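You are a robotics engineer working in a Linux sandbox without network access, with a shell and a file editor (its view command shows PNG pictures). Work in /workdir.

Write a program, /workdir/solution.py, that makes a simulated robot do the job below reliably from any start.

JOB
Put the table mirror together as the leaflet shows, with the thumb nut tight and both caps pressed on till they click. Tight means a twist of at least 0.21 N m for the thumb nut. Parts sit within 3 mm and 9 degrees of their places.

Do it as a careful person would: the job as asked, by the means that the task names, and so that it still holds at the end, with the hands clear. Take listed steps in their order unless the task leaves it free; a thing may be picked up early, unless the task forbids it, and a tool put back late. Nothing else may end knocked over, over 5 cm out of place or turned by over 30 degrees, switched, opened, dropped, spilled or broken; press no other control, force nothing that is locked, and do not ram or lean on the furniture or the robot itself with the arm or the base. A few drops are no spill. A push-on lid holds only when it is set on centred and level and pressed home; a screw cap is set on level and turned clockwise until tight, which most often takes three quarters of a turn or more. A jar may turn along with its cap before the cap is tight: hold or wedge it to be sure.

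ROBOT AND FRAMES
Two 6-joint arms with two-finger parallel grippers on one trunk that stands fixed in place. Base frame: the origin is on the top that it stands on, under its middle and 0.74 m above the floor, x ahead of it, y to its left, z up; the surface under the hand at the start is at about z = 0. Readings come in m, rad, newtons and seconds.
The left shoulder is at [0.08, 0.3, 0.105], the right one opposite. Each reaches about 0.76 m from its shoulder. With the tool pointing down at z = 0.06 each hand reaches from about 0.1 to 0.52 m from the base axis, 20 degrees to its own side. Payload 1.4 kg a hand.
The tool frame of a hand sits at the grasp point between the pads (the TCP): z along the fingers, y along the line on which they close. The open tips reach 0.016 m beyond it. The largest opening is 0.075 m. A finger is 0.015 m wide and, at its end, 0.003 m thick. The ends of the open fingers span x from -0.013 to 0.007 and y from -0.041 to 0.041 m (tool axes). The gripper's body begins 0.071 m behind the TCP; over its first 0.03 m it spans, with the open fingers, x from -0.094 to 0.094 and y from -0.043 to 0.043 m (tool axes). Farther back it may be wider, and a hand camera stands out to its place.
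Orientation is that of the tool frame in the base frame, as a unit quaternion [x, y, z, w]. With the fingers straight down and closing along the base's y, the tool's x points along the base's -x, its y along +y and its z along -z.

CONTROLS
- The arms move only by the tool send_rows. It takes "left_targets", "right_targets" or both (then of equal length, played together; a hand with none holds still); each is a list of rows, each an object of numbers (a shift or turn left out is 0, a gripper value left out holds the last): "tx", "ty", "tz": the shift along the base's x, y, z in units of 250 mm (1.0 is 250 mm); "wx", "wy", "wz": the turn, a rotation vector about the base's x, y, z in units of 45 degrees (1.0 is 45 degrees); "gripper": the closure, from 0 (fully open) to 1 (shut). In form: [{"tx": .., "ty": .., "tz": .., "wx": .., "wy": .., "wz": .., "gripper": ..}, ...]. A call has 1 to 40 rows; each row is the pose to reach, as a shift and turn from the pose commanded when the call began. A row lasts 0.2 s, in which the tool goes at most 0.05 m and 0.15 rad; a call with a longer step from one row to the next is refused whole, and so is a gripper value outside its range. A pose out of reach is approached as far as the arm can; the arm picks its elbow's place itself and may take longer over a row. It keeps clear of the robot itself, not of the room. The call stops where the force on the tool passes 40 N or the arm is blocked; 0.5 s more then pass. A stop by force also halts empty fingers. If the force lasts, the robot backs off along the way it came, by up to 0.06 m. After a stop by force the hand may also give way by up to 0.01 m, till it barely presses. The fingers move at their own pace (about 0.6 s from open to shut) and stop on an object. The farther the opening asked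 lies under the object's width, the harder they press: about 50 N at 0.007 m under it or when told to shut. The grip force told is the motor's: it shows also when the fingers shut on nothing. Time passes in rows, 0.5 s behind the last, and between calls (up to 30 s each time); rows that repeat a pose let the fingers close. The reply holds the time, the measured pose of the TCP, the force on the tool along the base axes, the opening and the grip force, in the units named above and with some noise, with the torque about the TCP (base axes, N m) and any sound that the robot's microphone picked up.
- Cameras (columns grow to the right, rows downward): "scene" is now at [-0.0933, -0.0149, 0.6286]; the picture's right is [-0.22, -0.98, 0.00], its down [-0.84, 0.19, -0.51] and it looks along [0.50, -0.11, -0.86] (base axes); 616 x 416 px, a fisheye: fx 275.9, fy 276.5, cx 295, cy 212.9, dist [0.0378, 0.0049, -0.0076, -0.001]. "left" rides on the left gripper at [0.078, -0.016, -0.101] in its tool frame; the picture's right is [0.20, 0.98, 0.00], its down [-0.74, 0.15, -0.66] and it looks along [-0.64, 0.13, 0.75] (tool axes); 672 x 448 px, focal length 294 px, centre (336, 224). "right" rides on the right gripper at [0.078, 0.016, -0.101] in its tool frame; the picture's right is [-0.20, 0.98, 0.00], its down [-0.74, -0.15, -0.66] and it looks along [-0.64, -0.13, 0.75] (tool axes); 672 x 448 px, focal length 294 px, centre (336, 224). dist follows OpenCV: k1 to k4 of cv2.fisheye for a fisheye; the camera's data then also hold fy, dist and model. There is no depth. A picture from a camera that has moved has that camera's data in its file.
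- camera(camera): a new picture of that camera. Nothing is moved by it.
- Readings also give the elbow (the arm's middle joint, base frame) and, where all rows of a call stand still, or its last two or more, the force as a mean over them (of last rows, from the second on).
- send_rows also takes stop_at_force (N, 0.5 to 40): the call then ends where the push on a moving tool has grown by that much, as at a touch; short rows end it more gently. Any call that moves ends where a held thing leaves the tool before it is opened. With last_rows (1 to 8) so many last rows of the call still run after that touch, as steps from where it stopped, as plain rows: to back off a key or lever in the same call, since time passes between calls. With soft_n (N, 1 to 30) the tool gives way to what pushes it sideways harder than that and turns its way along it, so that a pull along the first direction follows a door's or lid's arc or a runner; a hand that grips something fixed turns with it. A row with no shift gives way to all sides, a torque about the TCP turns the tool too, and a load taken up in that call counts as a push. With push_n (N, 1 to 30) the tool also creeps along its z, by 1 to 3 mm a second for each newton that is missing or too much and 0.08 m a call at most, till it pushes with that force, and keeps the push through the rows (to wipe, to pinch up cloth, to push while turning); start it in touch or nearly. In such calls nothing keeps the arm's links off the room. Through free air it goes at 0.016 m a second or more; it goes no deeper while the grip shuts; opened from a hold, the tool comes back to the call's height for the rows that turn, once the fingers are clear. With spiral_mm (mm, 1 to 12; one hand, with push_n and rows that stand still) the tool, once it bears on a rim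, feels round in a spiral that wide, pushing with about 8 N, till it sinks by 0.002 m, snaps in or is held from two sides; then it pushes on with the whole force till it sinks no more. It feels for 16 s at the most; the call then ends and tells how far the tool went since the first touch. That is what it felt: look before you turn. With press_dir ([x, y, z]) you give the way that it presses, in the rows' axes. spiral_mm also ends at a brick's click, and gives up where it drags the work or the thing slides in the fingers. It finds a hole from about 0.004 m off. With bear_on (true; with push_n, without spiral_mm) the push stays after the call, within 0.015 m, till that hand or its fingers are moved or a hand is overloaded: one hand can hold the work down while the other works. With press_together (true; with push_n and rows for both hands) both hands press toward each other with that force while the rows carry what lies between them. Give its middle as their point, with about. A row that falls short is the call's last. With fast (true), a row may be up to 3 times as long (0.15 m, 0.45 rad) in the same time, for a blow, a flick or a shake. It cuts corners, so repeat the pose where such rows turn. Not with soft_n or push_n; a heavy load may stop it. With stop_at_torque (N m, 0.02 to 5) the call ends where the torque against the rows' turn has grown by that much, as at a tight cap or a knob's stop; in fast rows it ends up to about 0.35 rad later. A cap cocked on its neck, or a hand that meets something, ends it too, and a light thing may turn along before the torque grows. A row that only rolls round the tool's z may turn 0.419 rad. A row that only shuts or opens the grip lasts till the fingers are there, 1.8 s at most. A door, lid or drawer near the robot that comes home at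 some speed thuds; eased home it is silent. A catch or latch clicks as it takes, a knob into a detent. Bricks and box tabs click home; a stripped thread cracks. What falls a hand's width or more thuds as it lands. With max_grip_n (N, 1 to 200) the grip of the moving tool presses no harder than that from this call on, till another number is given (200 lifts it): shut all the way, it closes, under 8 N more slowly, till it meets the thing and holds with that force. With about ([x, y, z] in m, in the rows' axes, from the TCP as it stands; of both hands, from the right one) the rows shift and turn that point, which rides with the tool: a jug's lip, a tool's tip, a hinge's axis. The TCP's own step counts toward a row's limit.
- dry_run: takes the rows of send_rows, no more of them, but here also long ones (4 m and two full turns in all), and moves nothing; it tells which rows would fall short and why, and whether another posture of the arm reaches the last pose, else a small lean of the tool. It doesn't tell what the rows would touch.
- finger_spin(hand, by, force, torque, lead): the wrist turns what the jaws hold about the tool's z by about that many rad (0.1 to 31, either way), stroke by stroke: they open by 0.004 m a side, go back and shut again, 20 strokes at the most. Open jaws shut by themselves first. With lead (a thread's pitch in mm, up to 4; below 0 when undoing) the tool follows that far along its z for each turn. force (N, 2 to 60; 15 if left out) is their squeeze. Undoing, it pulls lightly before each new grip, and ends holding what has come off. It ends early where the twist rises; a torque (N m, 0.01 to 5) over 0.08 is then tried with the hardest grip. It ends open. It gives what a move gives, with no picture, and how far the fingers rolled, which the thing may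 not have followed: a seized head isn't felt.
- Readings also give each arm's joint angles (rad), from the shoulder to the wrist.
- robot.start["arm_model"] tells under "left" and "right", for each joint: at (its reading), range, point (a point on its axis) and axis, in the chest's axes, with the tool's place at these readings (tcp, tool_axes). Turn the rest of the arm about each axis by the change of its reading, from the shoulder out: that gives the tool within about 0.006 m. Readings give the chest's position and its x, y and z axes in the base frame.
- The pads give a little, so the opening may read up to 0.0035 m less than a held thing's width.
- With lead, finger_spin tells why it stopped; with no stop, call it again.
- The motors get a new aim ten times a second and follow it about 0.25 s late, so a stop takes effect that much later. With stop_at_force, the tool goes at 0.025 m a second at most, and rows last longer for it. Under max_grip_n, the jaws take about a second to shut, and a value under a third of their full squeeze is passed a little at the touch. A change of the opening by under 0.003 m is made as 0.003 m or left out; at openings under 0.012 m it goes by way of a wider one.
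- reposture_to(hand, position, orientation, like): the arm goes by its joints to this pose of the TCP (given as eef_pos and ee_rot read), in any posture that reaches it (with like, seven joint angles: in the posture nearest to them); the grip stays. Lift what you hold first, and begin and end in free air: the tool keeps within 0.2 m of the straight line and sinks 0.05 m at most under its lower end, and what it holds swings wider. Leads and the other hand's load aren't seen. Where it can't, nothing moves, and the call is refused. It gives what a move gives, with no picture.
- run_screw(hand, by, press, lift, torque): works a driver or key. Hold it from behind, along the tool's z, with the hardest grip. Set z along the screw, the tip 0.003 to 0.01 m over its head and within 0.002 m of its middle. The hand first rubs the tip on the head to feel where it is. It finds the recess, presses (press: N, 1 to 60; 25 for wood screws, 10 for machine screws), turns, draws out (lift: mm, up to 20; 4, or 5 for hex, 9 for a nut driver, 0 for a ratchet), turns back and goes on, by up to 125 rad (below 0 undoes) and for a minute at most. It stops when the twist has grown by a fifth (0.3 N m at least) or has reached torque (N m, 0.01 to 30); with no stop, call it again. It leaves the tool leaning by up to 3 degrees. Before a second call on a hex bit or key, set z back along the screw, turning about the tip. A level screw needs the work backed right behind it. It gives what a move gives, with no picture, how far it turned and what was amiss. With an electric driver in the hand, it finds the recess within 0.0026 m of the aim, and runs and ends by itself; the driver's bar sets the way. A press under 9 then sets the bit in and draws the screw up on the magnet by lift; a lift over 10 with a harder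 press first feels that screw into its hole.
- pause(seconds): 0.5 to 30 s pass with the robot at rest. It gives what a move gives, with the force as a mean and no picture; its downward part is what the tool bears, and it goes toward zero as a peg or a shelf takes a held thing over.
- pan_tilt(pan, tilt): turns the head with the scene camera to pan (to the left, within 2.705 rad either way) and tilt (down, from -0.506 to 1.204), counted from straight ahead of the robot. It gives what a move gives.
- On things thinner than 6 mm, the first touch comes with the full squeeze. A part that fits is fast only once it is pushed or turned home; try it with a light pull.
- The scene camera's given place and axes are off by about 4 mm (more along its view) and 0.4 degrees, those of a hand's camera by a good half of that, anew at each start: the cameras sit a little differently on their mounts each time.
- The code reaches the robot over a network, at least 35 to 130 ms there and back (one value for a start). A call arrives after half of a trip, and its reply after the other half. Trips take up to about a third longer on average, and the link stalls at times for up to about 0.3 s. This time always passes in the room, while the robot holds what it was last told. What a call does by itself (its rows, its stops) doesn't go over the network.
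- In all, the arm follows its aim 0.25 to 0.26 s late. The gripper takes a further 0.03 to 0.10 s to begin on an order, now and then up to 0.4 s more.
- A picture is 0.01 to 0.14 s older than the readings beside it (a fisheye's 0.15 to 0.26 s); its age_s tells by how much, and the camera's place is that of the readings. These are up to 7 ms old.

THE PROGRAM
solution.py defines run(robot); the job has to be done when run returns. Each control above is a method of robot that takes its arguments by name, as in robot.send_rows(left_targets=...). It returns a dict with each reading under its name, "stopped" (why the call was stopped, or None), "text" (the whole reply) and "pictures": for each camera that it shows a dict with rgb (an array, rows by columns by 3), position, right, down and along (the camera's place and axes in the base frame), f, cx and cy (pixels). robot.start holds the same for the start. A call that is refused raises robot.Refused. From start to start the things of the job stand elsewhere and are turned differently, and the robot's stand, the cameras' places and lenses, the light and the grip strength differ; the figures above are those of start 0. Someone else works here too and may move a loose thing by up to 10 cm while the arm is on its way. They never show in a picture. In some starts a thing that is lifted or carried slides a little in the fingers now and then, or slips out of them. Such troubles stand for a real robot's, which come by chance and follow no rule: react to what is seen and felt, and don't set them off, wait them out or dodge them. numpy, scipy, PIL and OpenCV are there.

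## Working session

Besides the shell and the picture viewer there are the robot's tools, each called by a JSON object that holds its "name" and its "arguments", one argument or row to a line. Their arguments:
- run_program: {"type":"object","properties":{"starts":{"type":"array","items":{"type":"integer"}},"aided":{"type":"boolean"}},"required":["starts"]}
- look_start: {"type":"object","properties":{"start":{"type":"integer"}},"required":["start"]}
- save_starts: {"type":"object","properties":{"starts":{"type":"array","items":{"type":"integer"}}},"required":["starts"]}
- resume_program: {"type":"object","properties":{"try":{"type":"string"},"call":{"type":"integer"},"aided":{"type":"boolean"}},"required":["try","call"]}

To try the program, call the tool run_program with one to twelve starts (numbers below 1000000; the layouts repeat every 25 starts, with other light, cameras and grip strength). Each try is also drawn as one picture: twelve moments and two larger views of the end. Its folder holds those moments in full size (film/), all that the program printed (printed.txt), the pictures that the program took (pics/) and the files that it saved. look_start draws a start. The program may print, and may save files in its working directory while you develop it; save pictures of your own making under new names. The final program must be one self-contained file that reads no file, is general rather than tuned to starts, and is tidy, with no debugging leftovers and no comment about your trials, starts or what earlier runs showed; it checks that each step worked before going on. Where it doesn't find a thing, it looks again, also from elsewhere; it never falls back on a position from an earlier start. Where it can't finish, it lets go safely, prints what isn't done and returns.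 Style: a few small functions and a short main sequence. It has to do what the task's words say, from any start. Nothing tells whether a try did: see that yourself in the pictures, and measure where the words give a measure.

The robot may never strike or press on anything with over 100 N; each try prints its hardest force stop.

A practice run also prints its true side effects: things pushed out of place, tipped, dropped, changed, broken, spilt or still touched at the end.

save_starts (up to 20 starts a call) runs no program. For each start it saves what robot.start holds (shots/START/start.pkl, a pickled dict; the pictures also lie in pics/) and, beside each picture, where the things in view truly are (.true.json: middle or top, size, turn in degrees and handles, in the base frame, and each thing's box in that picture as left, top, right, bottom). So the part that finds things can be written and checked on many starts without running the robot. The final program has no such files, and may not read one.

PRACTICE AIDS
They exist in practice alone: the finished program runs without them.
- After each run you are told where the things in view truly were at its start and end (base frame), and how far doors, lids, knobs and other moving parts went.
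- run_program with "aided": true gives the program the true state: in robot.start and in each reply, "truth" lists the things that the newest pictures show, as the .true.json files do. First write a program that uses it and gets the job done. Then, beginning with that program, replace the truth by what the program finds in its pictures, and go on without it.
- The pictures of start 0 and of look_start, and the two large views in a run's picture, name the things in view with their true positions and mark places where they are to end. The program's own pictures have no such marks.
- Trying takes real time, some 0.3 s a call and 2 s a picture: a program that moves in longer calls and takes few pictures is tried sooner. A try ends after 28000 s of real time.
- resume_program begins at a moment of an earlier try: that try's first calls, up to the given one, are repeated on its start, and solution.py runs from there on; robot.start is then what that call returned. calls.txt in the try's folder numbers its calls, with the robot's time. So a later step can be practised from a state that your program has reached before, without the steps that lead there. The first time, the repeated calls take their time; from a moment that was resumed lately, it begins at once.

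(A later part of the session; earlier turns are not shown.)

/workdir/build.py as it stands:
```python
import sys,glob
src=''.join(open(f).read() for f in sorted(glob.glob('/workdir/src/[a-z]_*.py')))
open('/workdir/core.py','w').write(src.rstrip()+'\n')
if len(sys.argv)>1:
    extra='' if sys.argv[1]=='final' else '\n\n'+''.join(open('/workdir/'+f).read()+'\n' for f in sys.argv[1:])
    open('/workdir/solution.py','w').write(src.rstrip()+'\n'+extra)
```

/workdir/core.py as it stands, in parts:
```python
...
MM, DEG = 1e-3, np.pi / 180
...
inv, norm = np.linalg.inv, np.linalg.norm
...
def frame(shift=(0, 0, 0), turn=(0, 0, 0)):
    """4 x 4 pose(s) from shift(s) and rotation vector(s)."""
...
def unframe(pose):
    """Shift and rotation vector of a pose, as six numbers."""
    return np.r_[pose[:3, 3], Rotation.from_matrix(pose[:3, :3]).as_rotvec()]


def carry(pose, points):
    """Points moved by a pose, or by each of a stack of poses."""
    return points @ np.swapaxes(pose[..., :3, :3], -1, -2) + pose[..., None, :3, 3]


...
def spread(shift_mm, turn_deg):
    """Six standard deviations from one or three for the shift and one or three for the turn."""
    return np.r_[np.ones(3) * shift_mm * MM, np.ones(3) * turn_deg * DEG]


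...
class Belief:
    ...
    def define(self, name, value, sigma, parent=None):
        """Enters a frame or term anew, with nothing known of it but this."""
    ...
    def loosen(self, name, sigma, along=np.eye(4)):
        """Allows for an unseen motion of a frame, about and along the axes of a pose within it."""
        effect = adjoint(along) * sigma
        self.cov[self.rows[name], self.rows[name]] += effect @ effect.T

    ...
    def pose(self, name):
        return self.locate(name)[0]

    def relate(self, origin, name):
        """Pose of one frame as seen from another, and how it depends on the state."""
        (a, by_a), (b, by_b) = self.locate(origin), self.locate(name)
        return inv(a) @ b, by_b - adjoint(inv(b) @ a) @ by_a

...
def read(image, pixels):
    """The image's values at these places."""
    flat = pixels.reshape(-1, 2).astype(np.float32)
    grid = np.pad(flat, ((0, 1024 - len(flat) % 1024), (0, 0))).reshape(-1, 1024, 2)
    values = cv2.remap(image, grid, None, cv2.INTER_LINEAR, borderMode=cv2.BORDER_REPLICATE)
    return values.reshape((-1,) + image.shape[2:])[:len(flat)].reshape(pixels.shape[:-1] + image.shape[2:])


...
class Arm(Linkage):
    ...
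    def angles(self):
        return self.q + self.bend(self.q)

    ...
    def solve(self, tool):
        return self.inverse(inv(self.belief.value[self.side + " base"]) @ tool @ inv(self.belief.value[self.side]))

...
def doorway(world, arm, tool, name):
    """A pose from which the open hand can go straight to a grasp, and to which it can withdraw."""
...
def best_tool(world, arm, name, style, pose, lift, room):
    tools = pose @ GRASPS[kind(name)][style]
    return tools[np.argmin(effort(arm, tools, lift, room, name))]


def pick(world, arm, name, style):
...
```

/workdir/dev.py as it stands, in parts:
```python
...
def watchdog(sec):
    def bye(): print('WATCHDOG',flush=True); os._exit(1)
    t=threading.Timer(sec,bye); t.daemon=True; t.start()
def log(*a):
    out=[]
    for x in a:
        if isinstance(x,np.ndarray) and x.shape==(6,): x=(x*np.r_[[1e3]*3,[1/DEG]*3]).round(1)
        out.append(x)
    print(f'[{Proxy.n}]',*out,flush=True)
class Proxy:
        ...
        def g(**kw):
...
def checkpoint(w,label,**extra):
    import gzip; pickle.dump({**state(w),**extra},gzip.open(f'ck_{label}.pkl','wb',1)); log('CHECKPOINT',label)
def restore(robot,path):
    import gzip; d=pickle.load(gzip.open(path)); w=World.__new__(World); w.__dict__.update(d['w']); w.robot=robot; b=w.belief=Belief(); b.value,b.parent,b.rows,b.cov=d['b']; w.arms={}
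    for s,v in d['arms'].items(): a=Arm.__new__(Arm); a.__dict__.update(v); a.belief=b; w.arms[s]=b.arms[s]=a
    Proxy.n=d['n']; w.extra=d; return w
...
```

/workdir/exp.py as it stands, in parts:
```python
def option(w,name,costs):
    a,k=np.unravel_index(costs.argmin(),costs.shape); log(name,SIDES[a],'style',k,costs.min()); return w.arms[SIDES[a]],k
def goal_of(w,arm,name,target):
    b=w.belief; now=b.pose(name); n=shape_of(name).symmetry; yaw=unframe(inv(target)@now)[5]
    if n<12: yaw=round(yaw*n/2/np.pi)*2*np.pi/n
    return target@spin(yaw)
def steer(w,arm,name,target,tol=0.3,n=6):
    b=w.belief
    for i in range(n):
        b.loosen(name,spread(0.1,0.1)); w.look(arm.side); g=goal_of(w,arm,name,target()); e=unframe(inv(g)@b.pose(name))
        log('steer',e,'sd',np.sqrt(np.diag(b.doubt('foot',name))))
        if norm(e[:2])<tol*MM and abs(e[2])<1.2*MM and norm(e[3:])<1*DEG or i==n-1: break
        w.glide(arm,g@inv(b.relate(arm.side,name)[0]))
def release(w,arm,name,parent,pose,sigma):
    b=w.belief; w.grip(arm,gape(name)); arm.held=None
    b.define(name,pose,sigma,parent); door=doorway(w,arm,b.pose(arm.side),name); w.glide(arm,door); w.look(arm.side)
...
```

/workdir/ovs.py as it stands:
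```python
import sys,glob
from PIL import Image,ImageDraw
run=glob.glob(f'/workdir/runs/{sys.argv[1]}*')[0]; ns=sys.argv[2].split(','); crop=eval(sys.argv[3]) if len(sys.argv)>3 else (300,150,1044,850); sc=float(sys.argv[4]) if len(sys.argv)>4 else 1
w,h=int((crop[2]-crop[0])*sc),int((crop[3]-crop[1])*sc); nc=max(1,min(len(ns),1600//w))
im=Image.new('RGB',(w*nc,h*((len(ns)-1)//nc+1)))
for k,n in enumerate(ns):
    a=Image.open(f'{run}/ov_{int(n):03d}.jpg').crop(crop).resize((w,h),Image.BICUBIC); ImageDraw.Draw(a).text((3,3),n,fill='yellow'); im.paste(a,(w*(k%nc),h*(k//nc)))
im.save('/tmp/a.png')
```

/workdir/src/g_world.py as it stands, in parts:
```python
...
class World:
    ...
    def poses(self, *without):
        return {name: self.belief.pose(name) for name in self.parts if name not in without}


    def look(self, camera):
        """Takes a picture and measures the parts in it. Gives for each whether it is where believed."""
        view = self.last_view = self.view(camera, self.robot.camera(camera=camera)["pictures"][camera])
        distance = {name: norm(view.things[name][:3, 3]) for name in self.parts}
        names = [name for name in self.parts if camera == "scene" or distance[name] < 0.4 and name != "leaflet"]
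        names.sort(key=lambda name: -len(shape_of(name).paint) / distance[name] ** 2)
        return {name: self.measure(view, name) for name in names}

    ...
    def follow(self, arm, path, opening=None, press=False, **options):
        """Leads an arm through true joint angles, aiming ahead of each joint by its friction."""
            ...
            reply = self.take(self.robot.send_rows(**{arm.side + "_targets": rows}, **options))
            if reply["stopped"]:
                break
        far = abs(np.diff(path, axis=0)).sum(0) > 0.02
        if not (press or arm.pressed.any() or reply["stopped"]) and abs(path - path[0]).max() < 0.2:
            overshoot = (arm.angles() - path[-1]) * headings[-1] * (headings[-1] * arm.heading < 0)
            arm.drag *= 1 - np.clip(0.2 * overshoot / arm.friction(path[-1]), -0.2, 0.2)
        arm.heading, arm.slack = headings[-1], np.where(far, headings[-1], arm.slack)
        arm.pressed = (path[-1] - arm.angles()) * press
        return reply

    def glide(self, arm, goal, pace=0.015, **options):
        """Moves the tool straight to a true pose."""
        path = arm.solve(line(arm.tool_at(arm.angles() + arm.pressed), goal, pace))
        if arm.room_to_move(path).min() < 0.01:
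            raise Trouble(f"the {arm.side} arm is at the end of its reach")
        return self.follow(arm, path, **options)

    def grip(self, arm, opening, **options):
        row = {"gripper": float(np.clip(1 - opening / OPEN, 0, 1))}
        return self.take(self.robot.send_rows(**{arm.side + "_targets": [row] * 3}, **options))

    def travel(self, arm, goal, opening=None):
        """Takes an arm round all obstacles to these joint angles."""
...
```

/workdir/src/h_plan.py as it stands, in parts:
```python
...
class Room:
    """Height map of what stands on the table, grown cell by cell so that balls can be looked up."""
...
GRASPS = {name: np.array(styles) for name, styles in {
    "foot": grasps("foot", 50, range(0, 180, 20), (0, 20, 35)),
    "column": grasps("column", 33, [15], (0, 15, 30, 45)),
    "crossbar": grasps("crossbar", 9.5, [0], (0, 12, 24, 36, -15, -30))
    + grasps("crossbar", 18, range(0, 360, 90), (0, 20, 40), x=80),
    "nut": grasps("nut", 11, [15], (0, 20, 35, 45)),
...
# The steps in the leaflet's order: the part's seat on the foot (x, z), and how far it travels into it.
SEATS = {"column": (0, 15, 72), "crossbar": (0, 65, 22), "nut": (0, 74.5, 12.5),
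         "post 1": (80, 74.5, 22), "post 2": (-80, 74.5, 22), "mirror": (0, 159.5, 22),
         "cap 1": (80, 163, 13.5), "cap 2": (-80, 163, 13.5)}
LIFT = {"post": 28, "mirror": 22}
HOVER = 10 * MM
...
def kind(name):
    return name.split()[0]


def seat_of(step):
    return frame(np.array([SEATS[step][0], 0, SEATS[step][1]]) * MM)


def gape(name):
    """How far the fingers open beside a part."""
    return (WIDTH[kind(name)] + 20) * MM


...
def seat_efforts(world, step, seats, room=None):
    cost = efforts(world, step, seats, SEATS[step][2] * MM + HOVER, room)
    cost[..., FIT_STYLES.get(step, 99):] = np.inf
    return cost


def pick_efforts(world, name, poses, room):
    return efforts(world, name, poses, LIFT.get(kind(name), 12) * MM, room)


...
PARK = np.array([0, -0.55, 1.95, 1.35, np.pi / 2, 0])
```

View /tmp/a.png

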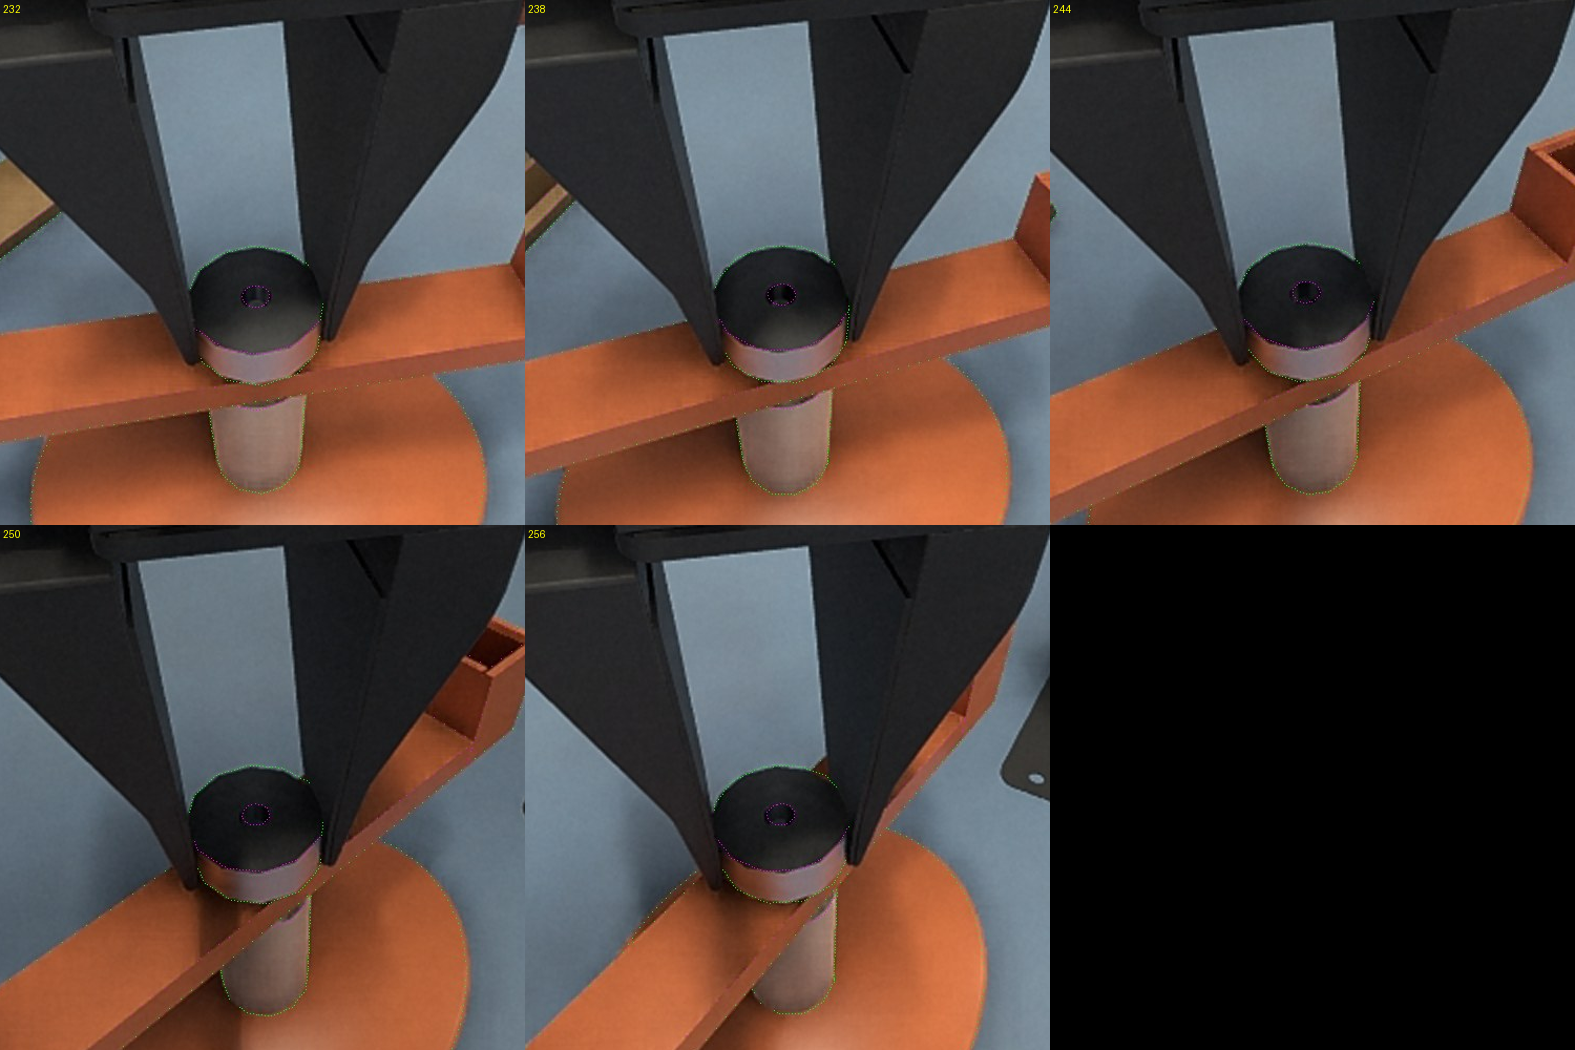

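```bash
cd /workdir
python - <<'EOF'
s=open('src/h_plan.py').read()
s=s.replace('''SEATS = {"column": (0, 15, 72), "crossbar": (0, 65, 22), "nut": (0, 74.5, 12.5),
         "post 1": (80, 74.5, 22), "post 2": (-80, 74.5, 22), "mirror": (0, 159.5, 22),
         "cap 1": (80, 163, 13.5), "cap 2": (-80, 163, 13.5)}''','''SEATS = {"column": (0, 16, 71), "crossbar": (0, 66, 21), "nut": (0, 75.7, 11.3),
         "post 1": (80, 75.7, 22), "post 2": (-80, 75.7, 22), "mirror": (0, 160.7, 22),
         "cap 1": (80, 164, 13.5), "cap 2": (-80, 164, 13.5)}''')
open('src/h_plan.py','w').write(s)
s=open('src/g_world.py').read()
s=s.replace('''        arm.pressed = (path[-1] - arm.angles()) * press
''','''        arm.pressed = (path[-1] - arm.angles()) * press
        if reply["stopped"]:
            arm.heading, arm.pressed = np.zeros(6), np.zeros(6)
''')
open('src/g_world.py','w').write(s)
EOF
cat > exp4.py <<'EOF'
def target(w,step):
    b=w.belief
    if step=='mirror':
        p,q=(carry(b.pose(n),np.array([[0,0,0.085]]))[0] for n in ('post 1','post 2')); d=p-q
        p,q=(carry(b.pose(n),np.array([[0,0,0.102]]))[0] for n in ('post 1','post 2')); d=p-q
        return frame((p+q)/2-Z*0.017,Z*np.arctan2(d[1],d[0]))
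    if kind(step)=='cap':
        return b.pose(step.replace('cap','post'))@frame(Z*0.0885)
    return b.pose('crossbar')@inv(seat_of('crossbar'))@seat_of(step)
def fetch2(w,name,step,hover=3):
    b=w.belief; seat=lambda:target(w,step); room=Room(w,w.poses(name))
    arm,k=option(w,name,pick_efforts(w,name,b.pose(name),room)+seat_efforts(w,step,seat(),room))
    for a in w.arms.values():
        if a is not arm and norm(a.angles()-PARK)>0.1: w.travel(a,PARK)
    pick(w,arm,name,k); top=SEATS[step][2]*MM
    tool=best_tool(w,arm,name,k,seat(),top+HOVER,room); w.travel(arm,arm.solve(frame(Z*(top+HOVER))@tool))
    b.loosen('foot',spread([1,1,0],[0,0,1]))
    steer(w,arm,name,lambda:frame(Z*(top+hover*MM))@seat(),0.5,5)
    checkpoint(w,step.replace(' ','')+'_above'); return arm
def descend2(w,arm,name,step,zs):
    b=w.belief; g=goal_of(w,arm,name,target(w,step))
    for z in zs:
        z=z*MM; w.glide(arm,frame(Z*z)@g@inv(b.relate(arm.side,name)[0]),pace=0.004,press=True); e=unframe(inv(g)@b.pose(name)); log('insert',round(z*1e3),e,w.robot.last[arm.side+'_ft_force'])
        if e[2]-z>0.007: break
    w.look(arm.side); log('seen',unframe(inv(goal_of(w,arm,name,target(w,step)))@b.pose(name))); return e[2]<0.004
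def rest2(w,arm,name,step):
    b=w.belief; pose=inv(b.pose('crossbar'))@goal_of(w,arm,name,target(w,step))
    b.loosen('foot',spread([2,2,0],[0,0,2]))
    release(w,arm,name,'crossbar',pose,spread([0.6,0.6,2],[2,2,2])); log('rest',unframe(inv(pose)@b.value[name]))
    checkpoint(w,step.replace(' ','')+'_in')
def tighten(w,arm,a,c,h):
    b=w.belief; robot=w.robot
    seat=lambda:b.pose('foot')@seat_of('nut'); G=GRASPS['nut'][0][0]
    def turn(hs,ys,step=0.12,**k):
        P=[]
        for h0,h1,a,c in zip(hs,hs[1:],ys,ys[1:]):
            n=int(abs(c-a)/step)+2; P+=list(seat()@frame(Z*np.linspace(h0,h1,n)[1:,None],Z*np.linspace(a,c,n)[1:,None])@G)
        r=w.follow(arm,arm.solve(np.array(P)),**k); log('turn',round(c/DEG),unframe(inv(seat())@b.pose(arm.side)@inv(G)),r[arm.side+'_ft_force'],r[arm.side+'_moment'],r[arm.side+'_grip_width']); return r
    def relook():
        e=unframe(inv(b.pose('foot'))@b.pose(arm.side)@inv(G))
        b.define('nut',frame(b.value['nut'][2,3]*Z,e[5]*Z),spread([0.2,0.2,1],[0.5,0.5,4]),'foot'); b.loosen('foot',spread([2,2,0],[0,0,4])); b.loosen('crossbar',spread(0,[0,0,3]))
        w.look(arm.side); n=unframe(inv(seat())@b.pose('nut')); log('nut',n,'foot',unframe(b.pose('foot')),'bar',unframe(b.value['crossbar'])); return n
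    for i in range(6):
        w.grip(arm,0)
        r=turn([h,h-0.005,h-0.0054],[a,a,c],press=True,stop_at_torque=0.12)
        y=unframe(inv(seat())@b.pose(arm.side)@inv(G))[5]
        turn([h,h],[y,y],opening=gape('nut'))
        n=relook(); h=n[2]
        if r['stopped']: break
        turn([h,h],[c,a])
    a=n[5]+round((-30*DEG-n[5])/(30*DEG))*30*DEG
    turn([h,h],[y,a]); log('j6',arm.q[5]); w.grip(arm,0); checkpoint(w,'snug',a=a,h=h)
    for k in range(25):
        d=0.005+0.0003*k; r=turn([h-d,h-d],[a,a-2*DEG],press=True); a-=2*DEG
        if r['right_moment'][2]>0.42: break
    y=unframe(inv(seat())@b.pose(arm.side)@inv(G))[5]
    turn([h,h],[y,y],opening=gape('nut')); relook()
    w.glide(arm,doorway(w,arm,b.pose(arm.side),'nut')); w.look(arm.side); checkpoint(w,'nut_done')
def run(robot):
    watchdog(1500); robot=Proxy(robot); w=restore(robot,'/workdir/runs/015_start0/ck_nut11.pkl'); b=w.belief; arm=w.arms['right']
    a,c,h=(w.extra[k] for k in 'ach'); tighten(w,arm,a,c,h-0.0012)
    for n in ('post 1','post 2'):
        arm=fetch2(w,n,n)
        if not descend2(w,arm,n,n,(20,15,8,2,-3)): return
        rest2(w,arm,n,n)
EOF
python build.py dev.py exp.py exp4.py
```

```text
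(no output)
```

{"name": "resume_program", "arguments": {
  "try": "015_start0",
  "call": 209,
  "aided": true
}}

```text
start 0: the program ran to its end; ended at 500 s after 100 calls; force stops 0; side effects: none; picture: runs/017_start0/film.png
truly, at the start (base frame, m): mirror foot middle [0.185, -0.196, 0.044], turned -16.0 degrees; cream column middle [0.365, -0.129, 0.025], turned -31.0 degrees; crossbar middle [0.136, 0.051, 0.016], turned -50.0 degrees; forked post middle [0.243, 0.035, 0.059], turned -45.0 degrees; forked post middle [0.289, -0.012, 0.059], turned -45.0 degrees; round mirror middle [0.591, -0.314, 0.08], turned -45.0 degrees; thumb nut middle [0.469, -0.347, 0.008], turned -103.0 degrees; post cap middle [0.487, -0.452, 0.009], turned -33.0 degrees; post cap middle [0.393, -0.305, 0.009], turned -77.0 degrees; leaflet middle [0.563, 0.046, 0.133], turned -47.0 degrees
truly, at the end (base frame, m): mirror foot middle [0.121, -0.079, 0.044], turned 89.0 degrees; cream column middle [0.121, -0.079, 0.041], turned 23.0 degrees; crossbar middle [0.121, -0.079, 0.082], turned -91.0 degrees; forked post middle [0.12, -0.159, 0.127], turned -91.0 degrees; forked post middle [0.123, 0.001, 0.127], turned -91.0 degrees; round mirror middle [0.591, -0.314, 0.08], turned -45.0 degrees; thumb nut middle [0.121, -0.079, 0.084], turned -80.0 degrees; post cap middle [0.487, -0.452, 0.009], turned -33.0 degrees; post cap middle [0.393, -0.305, 0.009], turned -77.0 degrees; leaflet middle [0.563, 0.046, 0.133], turned -47.0 degrees
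266] CHECKPOINT post1_above
[267] insert 20 [-0.6 -0.2 20.   0.1 -0.   0.1] [1.3, 1.5, 1.4]
[268] insert 15 [-1.  -0.1 15.7  0.1  0.1  0.1] [1.8, 1.2, 1.7]
[269] insert 8 [-0.7 -0.2  7.8  0.1 -0.1  0.2] [2.2, 1.5, 2.4]
[270] insert 2 [-0.8 -0.   2.3  0.1 -0.1  0.2] [1.2, 1.2, 2.5]
[271] insert -3 [-0.4  0.1 -1.7  0.3  0.2  0.1] [1.4, -0.2, 3.2]
[272] look r pos1 0.75/68 foo 0.95/189 !cro 0.62/86 hol 0.84/139 pos2 0.67/136 !col 0.50/32
[272] seen [-0.7 -0.3 -1.6  0.3  0.1  0.1]
[275] look r pos1 0.92/161 foo 0.98/147 cro 0.87/158 pos2 0.70/171 !col 0.62/35 nut 0.84/80
[275] rest [ 0.2 -0.2 -0.7  0.1  1.8  0.2]
[275] CHECKPOINT post1_in
[275] post 2 left style 2 1.3783362470169194
[278] look l foo 0.88/32 hol 0.93/174 !pos2 0.53/196
[280] look s lea 0.98/236 foo 0.91/92 !cro 0.49/122 !pos1 0.58/38 hol 0.75/91 !pos2 0.66/39 rac 0.69/106 !mir 0.55/30 nut 0.74/37 cap2 0.81/31
[280] RELOCATE post 2 [289. -12.   8.   0.   0. -45.]
[282] look l foo 0.84/27 hol 0.94/152 pos2 0.74/194
[285] look l hol 0.89/87 pos2 0.80/196
[285] pick err [-0.2 -1.6  0.9 -0.3  0.1 -0.3]
[287] look l hol 0.97/82 pos2 0.81/195
[287] pick err [ 0.2  0.4  1.1  0.  -0.   0.1]
[289] look l hol 0.92/82 pos2 0.82/195
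[289] pick err [ 1.3 -1.3  0.7  0.1  0.2 -0.2]
[291] look l hol 0.93/86 pos2 0.85/198
[291] pick err [-0.3  1.1 -0.1 -0.3  0.   0.2]
[293] width 0.0151
[294] look l hol 0.92/86 pos2 0.89/76
[294] in hand [-0.4  0.1 -0.1 -0.   0.3 -0.5]
[296] look l hol 0.97/75 pos2 0.83/127
[296] in hand [-1.   0.2 -0.  -0.1 -1.1 -0.2]
[298] look l pos2 0.87/125 foo 0.93/198 cro 0.66/129 hol 0.75/115 !col 0.54/41 nut 0.75/33
[298] steer [ 2.2 -0.6  9.9 -0.1 -1.3  0.3] sd [0.6 0.3 0.5 0.2 0.8 0.5]
[300] look l pos2 0.87/125 foo 0.91/196 !cro 0.46/112 hol 0.76/125 !col 0.46/42 nut 0.75/31
[300] steer [-0.3  0.2 -0.4  0.1 -0.  -0.2] sd [0.5 0.3 0.4 0.2 0.7 0.4]
[300] CHECKPOINT post2_above
[301] insert 20 [ 1.4  0.9 20.5  0.3 -0.3  0.3] [0.8, -0.4, 2.0]
[302] insert 15 [ 1.5  1.  15.2  0.3 -0.2  0.3] [1.0, -3.4, 2.4]
[303] insert 8 [ 1.6  1.   8.   0.2 -0.2  0.3] [1.2, -2.6, 1.0]
[304] insert 2 [ 1.4  1.   2.5  0.2 -0.2  0.3] [1.5, -3.1, 0.4]
[305] insert -3 [ 0.7  0.8 -1.3  0.3 -0.3  0.4] [0.7, -2.0, 2.8]
[306] look l pos2 0.89/63 foo 0.95/194 !cro 0.63/100 hol 0.73/139 !col 0.43/45
[306] seen [ 0.6  0.7 -1.1  0.3 -0.3  0.4]
[309] look l pos2 0.80/183 foo 0.88/190 cro 0.83/144 hol 0.85/142 pos1 0.72/165 !col 0.42/37 !nut 0.43/29
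[309] rest [ 0.1 -0.1 -0.4 -0.   0.  -1.4]
[309] CHECKPOINT post2_in
```

```bash
cd /workdir; cat runs/017_start0/printed.txt | head -70
```

```text
[211] turn -119 [   0.4    0.4    0.6   -0.6   -2.2 -118.8] [2.9, 1.8, 5.7] [-0.29, -0.01, 0.06] 0.0281
[212] turn -119 [  -0.8    0.4    1.6   -1.    -2.  -119.3] [-0.2, -0.1, -1.9] [0.04, 0.01, 0.03] 0.049
[213] look r cro 0.98/151 foo 0.95/143 hol 0.89/87 pos1 0.83/143 pos2 0.90/31 nut 0.90/153 !col 0.54/76
[213] nut [  -0.    -0.     1.3    0.1   -0.1 -119.7] foot [120.2 -77.   -0.1   0.1   0.   89. ] bar [   0.1   -0.4   66.3   -0.2   -0.  -179.9]
[214] turn 31 [ 1.2  0.5  1.5 -0.4  0.8 31.3] [0.4, 3.0, -0.1] [0.05, 0.02, -0.05] 0.049
[216] send_rows STOP stopped in row 3 (right hand): the torque grew by the amount asked; the commanded pose is now the measured one stopped in row 3 (right hand): the torque grew by the amount asked; the commanded pose is now the measured one
[216] turn -119 [ 1.4  0.6  1.2 -0.5  0.1 30.6] [-0.5, 0.9, 1.1] [-0.17, 0.03, -0.08] 0.0281
[217] turn 31 [ 0.2  0.1  1.4  0.   0.1 31.3] [0.0, 2.9, 1.1] [0.0, -0.05, -0.04] 0.049
[218] look r cro 0.86/99 foo 0.97/130 hol 0.95/106 pos2 0.88/16 pos1 0.92/105 nut 0.88/154 !col 0.61/56
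[218] nut [ 0.1 -0.1  1.2  0.2  0.1 30. ] foot [120.2 -77.3  -0.1   0.1   0.   89. ] bar [   0.1   -0.4   66.3   -0.2   -0.1 -179.9]
[219] turn -30 [ -1.4   0.7  -0.5   0.3   0.1 -29.8] [-1.1, -3.4, -1.6] [-0.05, -0.04, 0.04] 0.049
[219] j6 0.02471289759809801
[220] CHECKPOINT snug
[221] turn -32 [ -1.1   0.2  -0.5   0.1   0.1 -31.6] [0.4, -1.5, 4.5] [0.1, 0.18, 0.09] 0.0281
[222] turn -34 [ -1.    0.3  -0.6  -0.1   0.1 -33.3] [0.3, -1.0, 6.1] [0.15, 0.19, 0.1] 0.0281
[223] turn -36 [ -1.    0.2  -0.6  -0.1   0.2 -35.7] [-0.3, -0.3, 6.4] [0.1, -0.02, 0.05] 0.0281
[224] turn -38 [ -0.9   0.1  -0.4  -0.2   0.1 -37.5] [0.8, 1.9, 3.5] [0.04, 0.14, 0.08] 0.0281
[225] turn -40 [ -1.   -0.1  -0.4  -0.2   0.2 -39.5] [0.3, 2.4, 3.7] [0.12, 0.05, 0.08] 0.0281
[226] turn -42 [ -1.2   0.   -0.6  -0.2   0.2 -41.5] [-0.7, 2.4, 3.7] [-0.03, 0.1, 0.08] 0.0281
[227] turn -44 [ -1.2   0.1  -0.5  -0.2   0.2 -43.6] [-0.3, 3.7, 4.4] [-0.02, 0.12, 0.08] 0.0281
[228] turn -46 [ -1.2   0.2  -0.5  -0.2   0.2 -45.5] [0.1, 2.9, 5.1] [-0.04, 0.18, 0.06] 0.0281
[229] turn -48 [ -1.2   0.2  -0.5  -0.2   0.1 -47.5] [0.6, 2.7, 3.9] [0.02, 0.19, 0.11] 0.0281
[230] turn -50 [ -1.    0.3  -0.6  -0.2   0.1 -49.4] [-0.1, 2.3, 5.1] [-0.03, 0.23, 0.04] 0.0281
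[231] turn -52 [ -1.1   0.4  -0.6  -0.2  -0.2 -51.8] [0.0, 3.5, 6.1] [-0.17, 0.07, 0.07] 0.0281
[232] turn -54 [ -1.    0.1  -0.7  -0.2  -0.1 -53.4] [-0.7, 1.5, 4.7] [0.0, -0.05, 0.07] 0.0281
[233] turn -56 [ -1.    0.5  -0.7  -0.2  -0.2 -55.6] [0.8, 1.5, 4.5] [0.03, 0.08, 0.07] 0.0281
[234] turn -58 [ -0.8   0.1  -0.8  -0.2  -0.1 -57.3] [-1.0, 2.3, 6.4] [0.13, -0.07, 0.06] 0.0281
[235] turn -60 [ -0.9   0.5  -0.7  -0.1  -0.3 -59.7] [0.2, 3.4, 5.5] [-0.27, -0.03, 0.03] 0.0281
[236] turn -62 [ -0.8   0.2  -0.9  -0.1  -0.2 -61.3] [-0.6, 2.0, 5.9] [0.0, -0.13, 0.07] 0.0281
[237] turn -64 [ -0.7   0.5  -0.9  -0.1  -0.2 -63.5] [-0.4, 1.4, 5.6] [0.01, -0.09, 0.06] 0.0281
[238] turn -66 [ -0.5   0.2  -0.9  -0.2  -0.2 -65.5] [0.8, 2.9, 6.2] [0.01, 0.01, 0.04] 0.0281
[239] turn -68 [ -0.8   0.3  -0.9  -0.1  -0.2 -67.5] [0.8, 2.2, 6.4] [0.06, 0.05, 0.11] 0.0281
[240] turn -70 [ -0.8   0.5  -1.   -0.1  -0.2 -69.5] [0.7, 2.1, 6.6] [-0.05, 0.11, 0.12] 0.0281
[241] turn -72 [ -0.8   0.4  -1.   -0.1  -0.2 -71.4] [-0.8, 1.3, 6.1] [-0.03, 0.0, 0.07] 0.0281
[242] turn -74 [ -0.7   0.4  -1.   -0.1  -0.2 -73.4] [0.5, 3.4, 6.2] [-0.09, 0.0, 0.06] 0.0281
[243] turn -76 [ -0.7   0.5  -1.   -0.1  -0.3 -75.5] [-0.8, 2.9, 7.4] [-0.15, 0.12, 0.07] 0.0281
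[244] turn -78 [ -0.6   0.4  -1.1  -0.1  -0.3 -77.7] [0.5, 2.7, 7.3] [-0.29, 0.05, 0.07] 0.0281
[245] turn -80 [ -0.4   0.9  -1.   -0.1  -0.3 -79.6] [0.5, 2.9, 8.7] [-0.16, 0.08, 0.09] 0.0281
[246] turn -80 [ -0.   -1.1   4.5  -0.3  -0.6 -79.4] [-0.7, -2.1, -1.0] [0.03, 0.06, -0.07] 0.049
[247] look r cro 0.93/153 foo 0.98/144 hol 0.95/80 pos2 0.70/66 nut 0.95/151 col 0.70/77
[247] nut [  0.1  -0.    1.   -0.1   0.  -79.1] foot [120.9 -77.   -0.1   0.1   0.   88.3] bar [   0.1   -0.4   66.3   -0.2   -0.  -179.2]
[249] look r cro 0.93/165 foo 0.98/154 hol 0.95/76 pos2 0.71/94 nut 0.86/131 !col 0.58/62
[249] CHECKPOINT nut_done
[249] post 1 right style 1 1.3257089114072533
[251] look r pos2 0.73/147 hol 0.85/61 foo 0.95/101 pos1 0.73/212 cro 0.92/79 !col 0.52/110 nut 0.73/125
[254] look r !pos2 0.50/166 hol 0.93/52 pos1 0.79/149 foo 0.67/73 !cro 0.70/29 !col 0.41/52
[254] pick err [-0.5  1.4  3.5 -0.4 -0.  -0.2]
[256] look r !pos2 0.38/165 hol 0.93/49 pos1 0.74/146 !foo 0.66/71 cro 0.79/29 !col 0.43/45
[256] pick err [ 0.5  0.3 -0.7 -0.2  0.   0.1]
[257] width 0.0151
[258] look r !pos2 0.34/165 hol 0.87/49 !pos1 0.51/52 !foo 0.60/73 cro 0.77/29 !col 0.45/42
[258] in hand [ 0.6  0.2 -1.3 -0.   0.1  0.2]
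[260] look r !pos2 0.49/146 pos1 0.81/104 hol 0.86/45 foo 0.68/73 cro 0.80/38 !col 0.51/111
[260] in hand [ 0.2 -0.1 -1.4 -0.2 -0.7 -0.2]
[262] look r pos1 0.82/127 foo 0.94/193 cro 0.79/115 hol 0.79/170 pos2 0.68/119 !col 0.45/37 nut 0.84/32
[262] steer [-1.8  2.6 12.1  0.7  0.8 -0.2] sd [0.5 0.3 0.6 0.1 0.6 0.5]
[264] look r pos1 0.83/129 foo 0.88/192 cro 0.76/103 hol 0.74/156 pos2 0.68/125 !col 0.47/39
[264] steer [ 1.  -0.6 -0.4 -0.2 -0.4 -0.2] sd [0.4 0.3 0.5 0.1 0.4 0.4]
[266] look r pos1 0.84/129 foo 0.91/193 cro 0.77/107 hol 0.77/162 pos2 0.69/125 !col 0.53/38
[266] steer [-0.2  0.2  0.2  0.  -0.   0.1] sd [0.3 0.3 0.4 0.1 0.4 0.4]
[266] CHECKPOINT post1_above
[267] insert 20 [-0.6 -0.2 20.   0.1 -0.   0.1] [1.3, 1.5, 1.4]
[268] insert 15 [-1.  -0.1 15.7  0.1  0.1  0.1] [1.8, 1.2, 1.7]
[269] insert 8 [-0.7 -0.2  7.8  0.1 -0.1  0.2] [2.2, 1.5, 2.4]
[270] insert 2 [-0.8 -0.   2.3  0.1 -0.1  0.2] [1.2, 1.2, 2.5]
[271] insert -3 [-0.4  0.1 -1.7  0.3  0.2  0.1] [1.4, -0.2, 3.2]
[272] look r pos1 0.75/68 foo 0.95/189 !cro 0.62/86 hol 0.84/139 pos2 0.67/136 !col 0.50/32
[272] seen [-0.7 -0.3 -1.6  0.3  0.1  0.1]
[275] look r pos1 0.92/161 foo 0.98/147 cro 0.87/158 pos2 0.70/171 !col 0.62/35 nut 0.84/80
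[275] rest [ 0.2 -0.2 -0.7  0.1  1.8  0.2]
```

```bash
cd /workdir; python ovs.py 017 254,262,278,300 "(272,120,1072,700)" 1; python - <<'EOF'
s=open('exp4.py').read()
s=s[:s.index('def run(robot)')]
open('exp4.py','w').write(s)
EOF
cat > exp5.py <<'EOF'
def run(robot):
    watchdog(1500); robot=Proxy(robot); w=restore(robot,'/workdir/runs/017_start0/ck_post2_in.pkl'); b=w.belief
    n='mirror'; arm=fetch2(w,n,n)
    if not descend2(w,arm,n,n,(20,15,8,2,-4)): return
    rest2(w,arm,n,n)
    for n in ('cap 1','cap 2'):
        arm=fetch2(w,n,n)
        descend2(w,arm,n,n,(11,7,3,0,-4,-8))
        checkpoint(w,n.replace(' ','')+'_on'); return
EOF
python build.py dev.py exp.py exp4.py exp5.py
```

```text
(no output)
```

View /tmp/a.png

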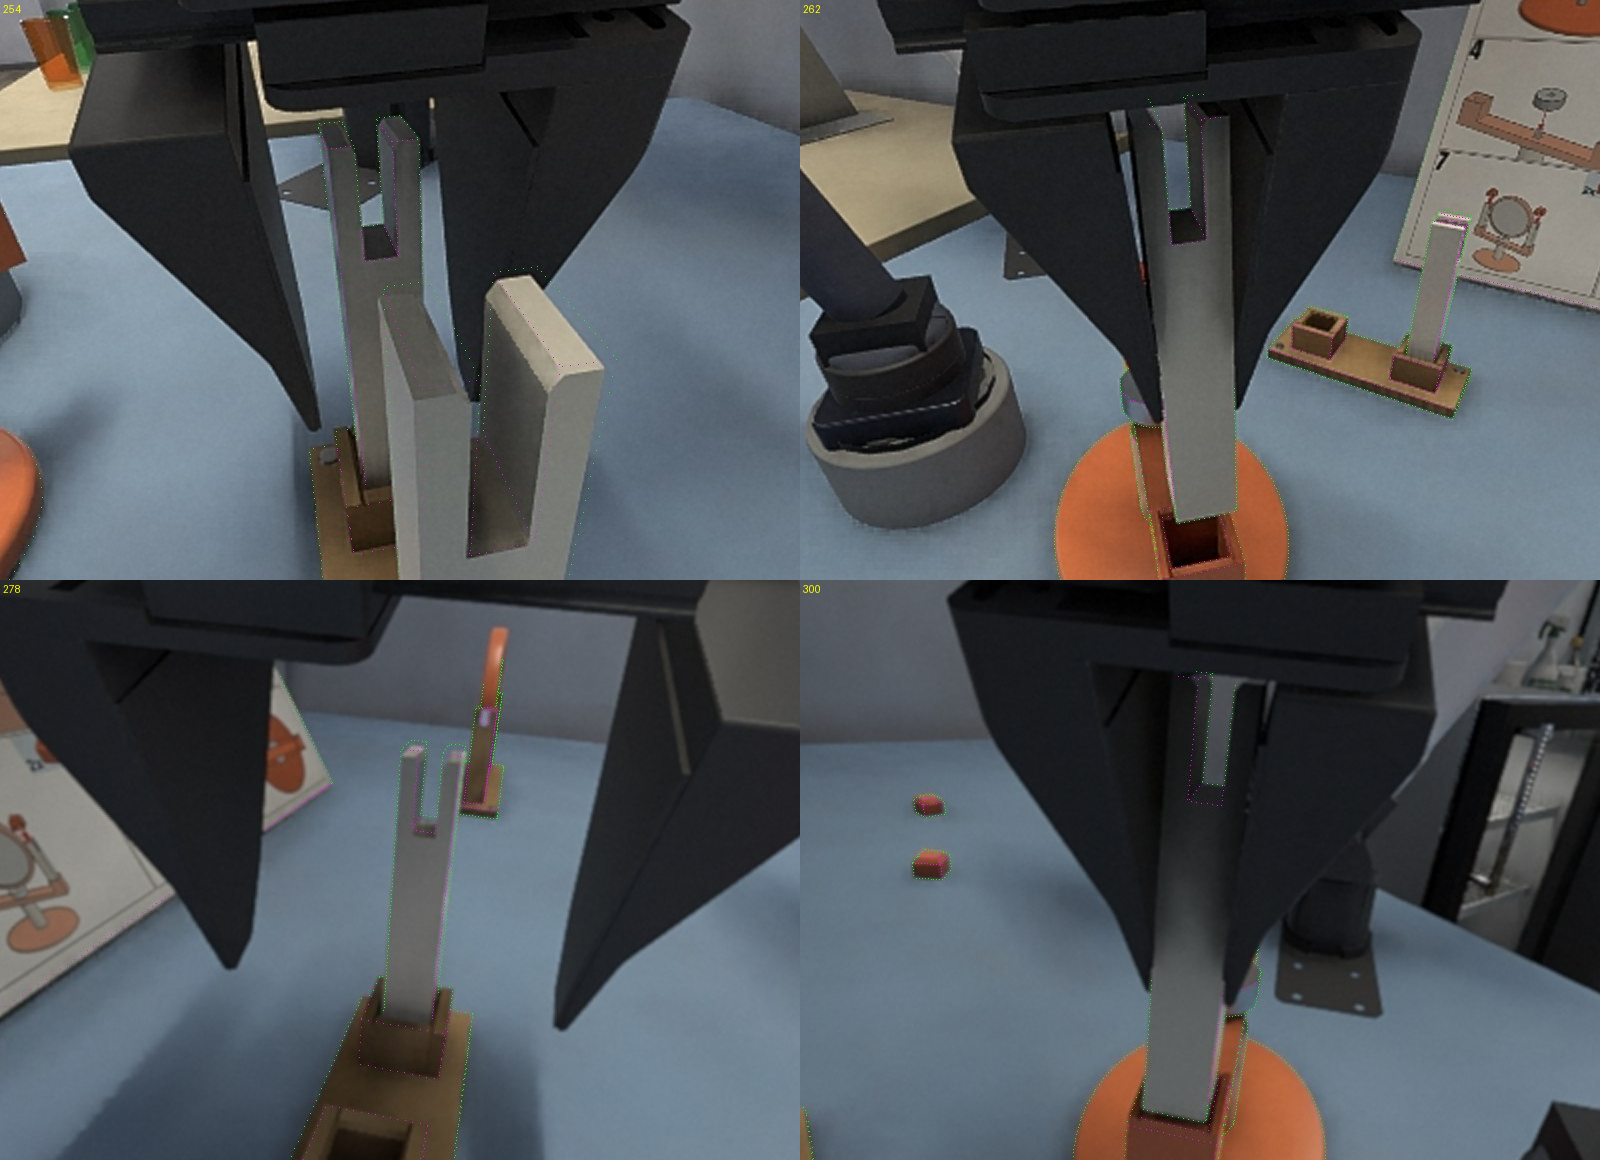

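{"name": "resume_program", "arguments": {
  "try": "017_start0",
  "call": 309,
  "aided": true
}}

```text
start 0: the program crashed; ended at 1036 s after 195 calls; force stops 0; side effects: none; picture: runs/018_start0/film.png
truly, at the start (base frame, m): mirror foot middle [0.185, -0.196, 0.044], turned -16.0 degrees; cream column middle [0.365, -0.129, 0.025], turned -31.0 degrees; crossbar middle [0.136, 0.051, 0.016], turned -50.0 degrees; forked post middle [0.243, 0.035, 0.059], turned -45.0 degrees; forked post middle [0.289, -0.012, 0.059], turned -45.0 degrees; round mirror middle [0.591, -0.314, 0.08], turned -45.0 degrees; thumb nut middle [0.469, -0.347, 0.008], turned -103.0 degrees; post cap middle [0.487, -0.452, 0.009], turned -33.0 degrees; post cap middle [0.393, -0.305, 0.009], turned -77.0 degrees; leaflet middle [0.563, 0.046, 0.133], turned -47.0 degrees
truly, at the end (base frame, m): mirror foot middle [0.121, -0.079, 0.044], turned 89.0 degrees; cream column middle [0.121, -0.078, 0.041], turned 24.0 degrees; crossbar middle [0.121, -0.079, 0.082], turned -91.0 degrees; forked post middle [0.12, -0.159, 0.127], turned -91.0 degrees; forked post middle [0.122, 0.001, 0.127], turned -91.0 degrees; round mirror middle [0.121, -0.079, 0.162], turned 89.0 degrees; thumb nut middle [0.121, -0.079, 0.084], turned -80.0 degrees; post cap middle [0.487, -0.452, 0.009], turned -33.0 degrees; post cap middle [0.393, -0.305, 0.009], turned -77.0 degrees; leaflet middle [0.563, 0.046, 0.133], turned -47.0 degrees
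2  0.1]
[481] look r rac 0.79/107 !mir 0.10/77 cap1 0.93/106
[481] pick err [ 0.9 -1.   0.2  0.3  0.1 -0.1]
[483] look r rac 0.80/110 !mir 0.12/81 cap1 0.92/105
[483] pick err [-1.3  0.7 -0.6 -0.1 -0.3  0.2]
[485] width 0.0122
[486] look r !rac 0.23/100 !mir 0.02/29 cap1 0.92/109
[486] in hand [ 1.2 -1.8 -0.4  0.3  0.2  0.1]
[488] look r rac 0.74/88 !mir 0.02/47 cap1 0.90/107
[488] in hand [ 1.2 -1.9 -0.3  0.3  0.2  0.1]
[490] look r !pos1 0.33/46 cro 0.98/46 pos2 0.77/122 hol 0.84/161 nut 0.86/60
[490] steer [-5.  -5.3  8.4  0.6  0.3 -0.3] sd [2.  2.  4.4 2.9 3.5 2.9]
[492] look r !pos1 0.40/42 !mir 0.63/44 cro 0.97/43 !pos2 0.27/74 hol 0.88/164 nut 0.82/44
[492] steer [-0.6  0.8 -0.9  0.2  0.5  0.1] sd [2.  2.  4.4 2.9 3.5 2.9]
[494] look r !pos1 0.36/49 !mir 0.38/33 cro 0.99/44 !pos2 0.42/82 hol 0.87/169 nut 0.80/44
[494] steer [-0.2 -0.4  0.3 -0.1  0.2 -0. ] sd [2.  2.  4.4 2.9 3.5 2.9]
[494] CHECKPOINT mirror_above
[495] insert 20 [-0.  -0.4 19.3 -0.1 -0.1 -0.2] [0.6, 1.3, 1.0]
[496] insert 15 [ 0.2 -0.4 14.8  0.   0.2 -0.3] [0.2, 1.6, 1.1]
[497] insert 8 [-0.3  0.   7.8  0.1 -0.  -0.3] [0.2, 1.7, 0.8]
[498] insert 2 [ 0.4 -0.   1.9  0.1 -0.1 -0.2] [1.2, 1.7, 1.6]
[499] insert -4 [ 1.1 -0.2  1.5 -0.3 -1.3 -0.2] [0.6, -0.6, 4.5]
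[500] look r !pos1 0.33/90 !mir 0.45/46 foo 1.00/12 cro 0.94/46 !pos2 0.41/58 hol 0.81/127 nut 0.68/57 col 0.84/21
[500] seen [ 1.3 -0.1  1.6 -0.3 -1.4 -0.2]
[503] look r !mir 0.45/74 cro 1.00/13 pos2 0.68/123
[503] rest [ 0. -0.  0.  0.  0. -0.]
[503] CHECKPOINT mirror_in
[503] cap 1 left style 0 inf
Traceback (most recent call last):
  File "solution.py", line 1267, in run
    arm=fetch2(w,n,n)
  File "solution.py", line 1216, in fetch2
    pick(w,arm,name,k); top=SEATS[step][2]*MM
    ~~~~^^^^^^^^^^^^^^
  File "solution.py", line 1019, in pick
    world.travel(arm, arm.solve(door), OPEN)
    ~~~~~~~~~~~~^^^^^^^^^^^^^^^^^^^^^^^^^^^^
  File "solution.py", line 762, in travel
    stops = [arm.angles()] + Room(self, self.poses(arm.held)).route(arm, goal, list(widths), load)
                             ~~~~~~~~~~~~~~~~~~~~~~~~~~~~~~~~~~~~~~^^^^^^^^^^^^^^^^^^^^^^^^^^^^^^^
  File "solution.py", line 859, in route
    raise Trouble(f"no free way for the {arm.side} arm")
<run_path>.Trouble: no free way for the left arm
```

```bash
cd /workdir; head -12 runs/018_start0/printed.txt; grep -n "look r" runs/018_start0/printed.txt | tail -16 | head -6; python ovs.py 018 312,479,488,494,500,503 "(0,0,1344,896)" 0.59
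```

```text
[309] mirror right style 3 1.526520557856407
[312] look r rac 0.92/75 !mir 0.33/88 cap1 0.91/90
[314] look s lea 0.99/236 foo 0.90/91 !pos2 0.52/58 !cro 0.52/120 !pos1 0.59/38 hol 0.74/101 rac 0.72/105 !mir 0.50/30 nut 0.74/37 cap2 0.77/31
[314] RELOCATE mirror [ 591. -314.   80.    0.    0.  -45.]
[316] look r rac 0.95/104 !mir 0.27/88 cap1 0.92/87
[318] look s lea 0.99/236 foo 0.91/91 !pos2 0.48/56 !cro 0.52/120 !pos1 0.53/39 hol 0.70/115 rac 0.73/107 !mir 0.55/30 nut 0.74/37 cap2 0.81/31
[318] RELOCATE mirror [ 591. -314.   80.    0.    0.  -45.]
[320] look r rac 0.93/75 !mir 0.29/88 cap1 0.91/87
[322] look s lea 0.98/236 foo 0.90/91 !pos2 0.48/56 !cro 0.53/120 !pos1 0.57/38 hol 0.70/115 rac 0.70/107 !mir 0.52/30 nut 0.74/37 cap2 0.81/31
[322] RELOCATE mirror [ 591. -314.   80.    0.    0.  -45.]
[324] look r rac 0.89/76 !mir 0.27/88 cap1 0.90/87
[326] look s lea 0.98/236 foo 0.90/91 !pos2 0.47/56 !cro 0.51/120 !pos1 0.62/38 hol 0.68/115 rac 0.73/107 !mir 0.56/30 nut 0.74/37 cap2 0.81/31
113:[460] look r rac 0.97/76 !mir 0.26/88 cap1 0.94/86
116:[464] look r rac 0.91/76 !mir 0.36/85 cap1 0.95/85
119:[468] look r rac 0.94/104 !mir 0.26/88 cap1 0.92/87
122:[472] look r rac 0.94/80 mir 0.74/153 cap1 0.93/86
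123:[474] look r rac 0.95/105 !mir 0.24/90 cap1 0.93/83
124:[477] look r !rac 0.55/69 !mir 0.19/82 cap1 0.91/106
```

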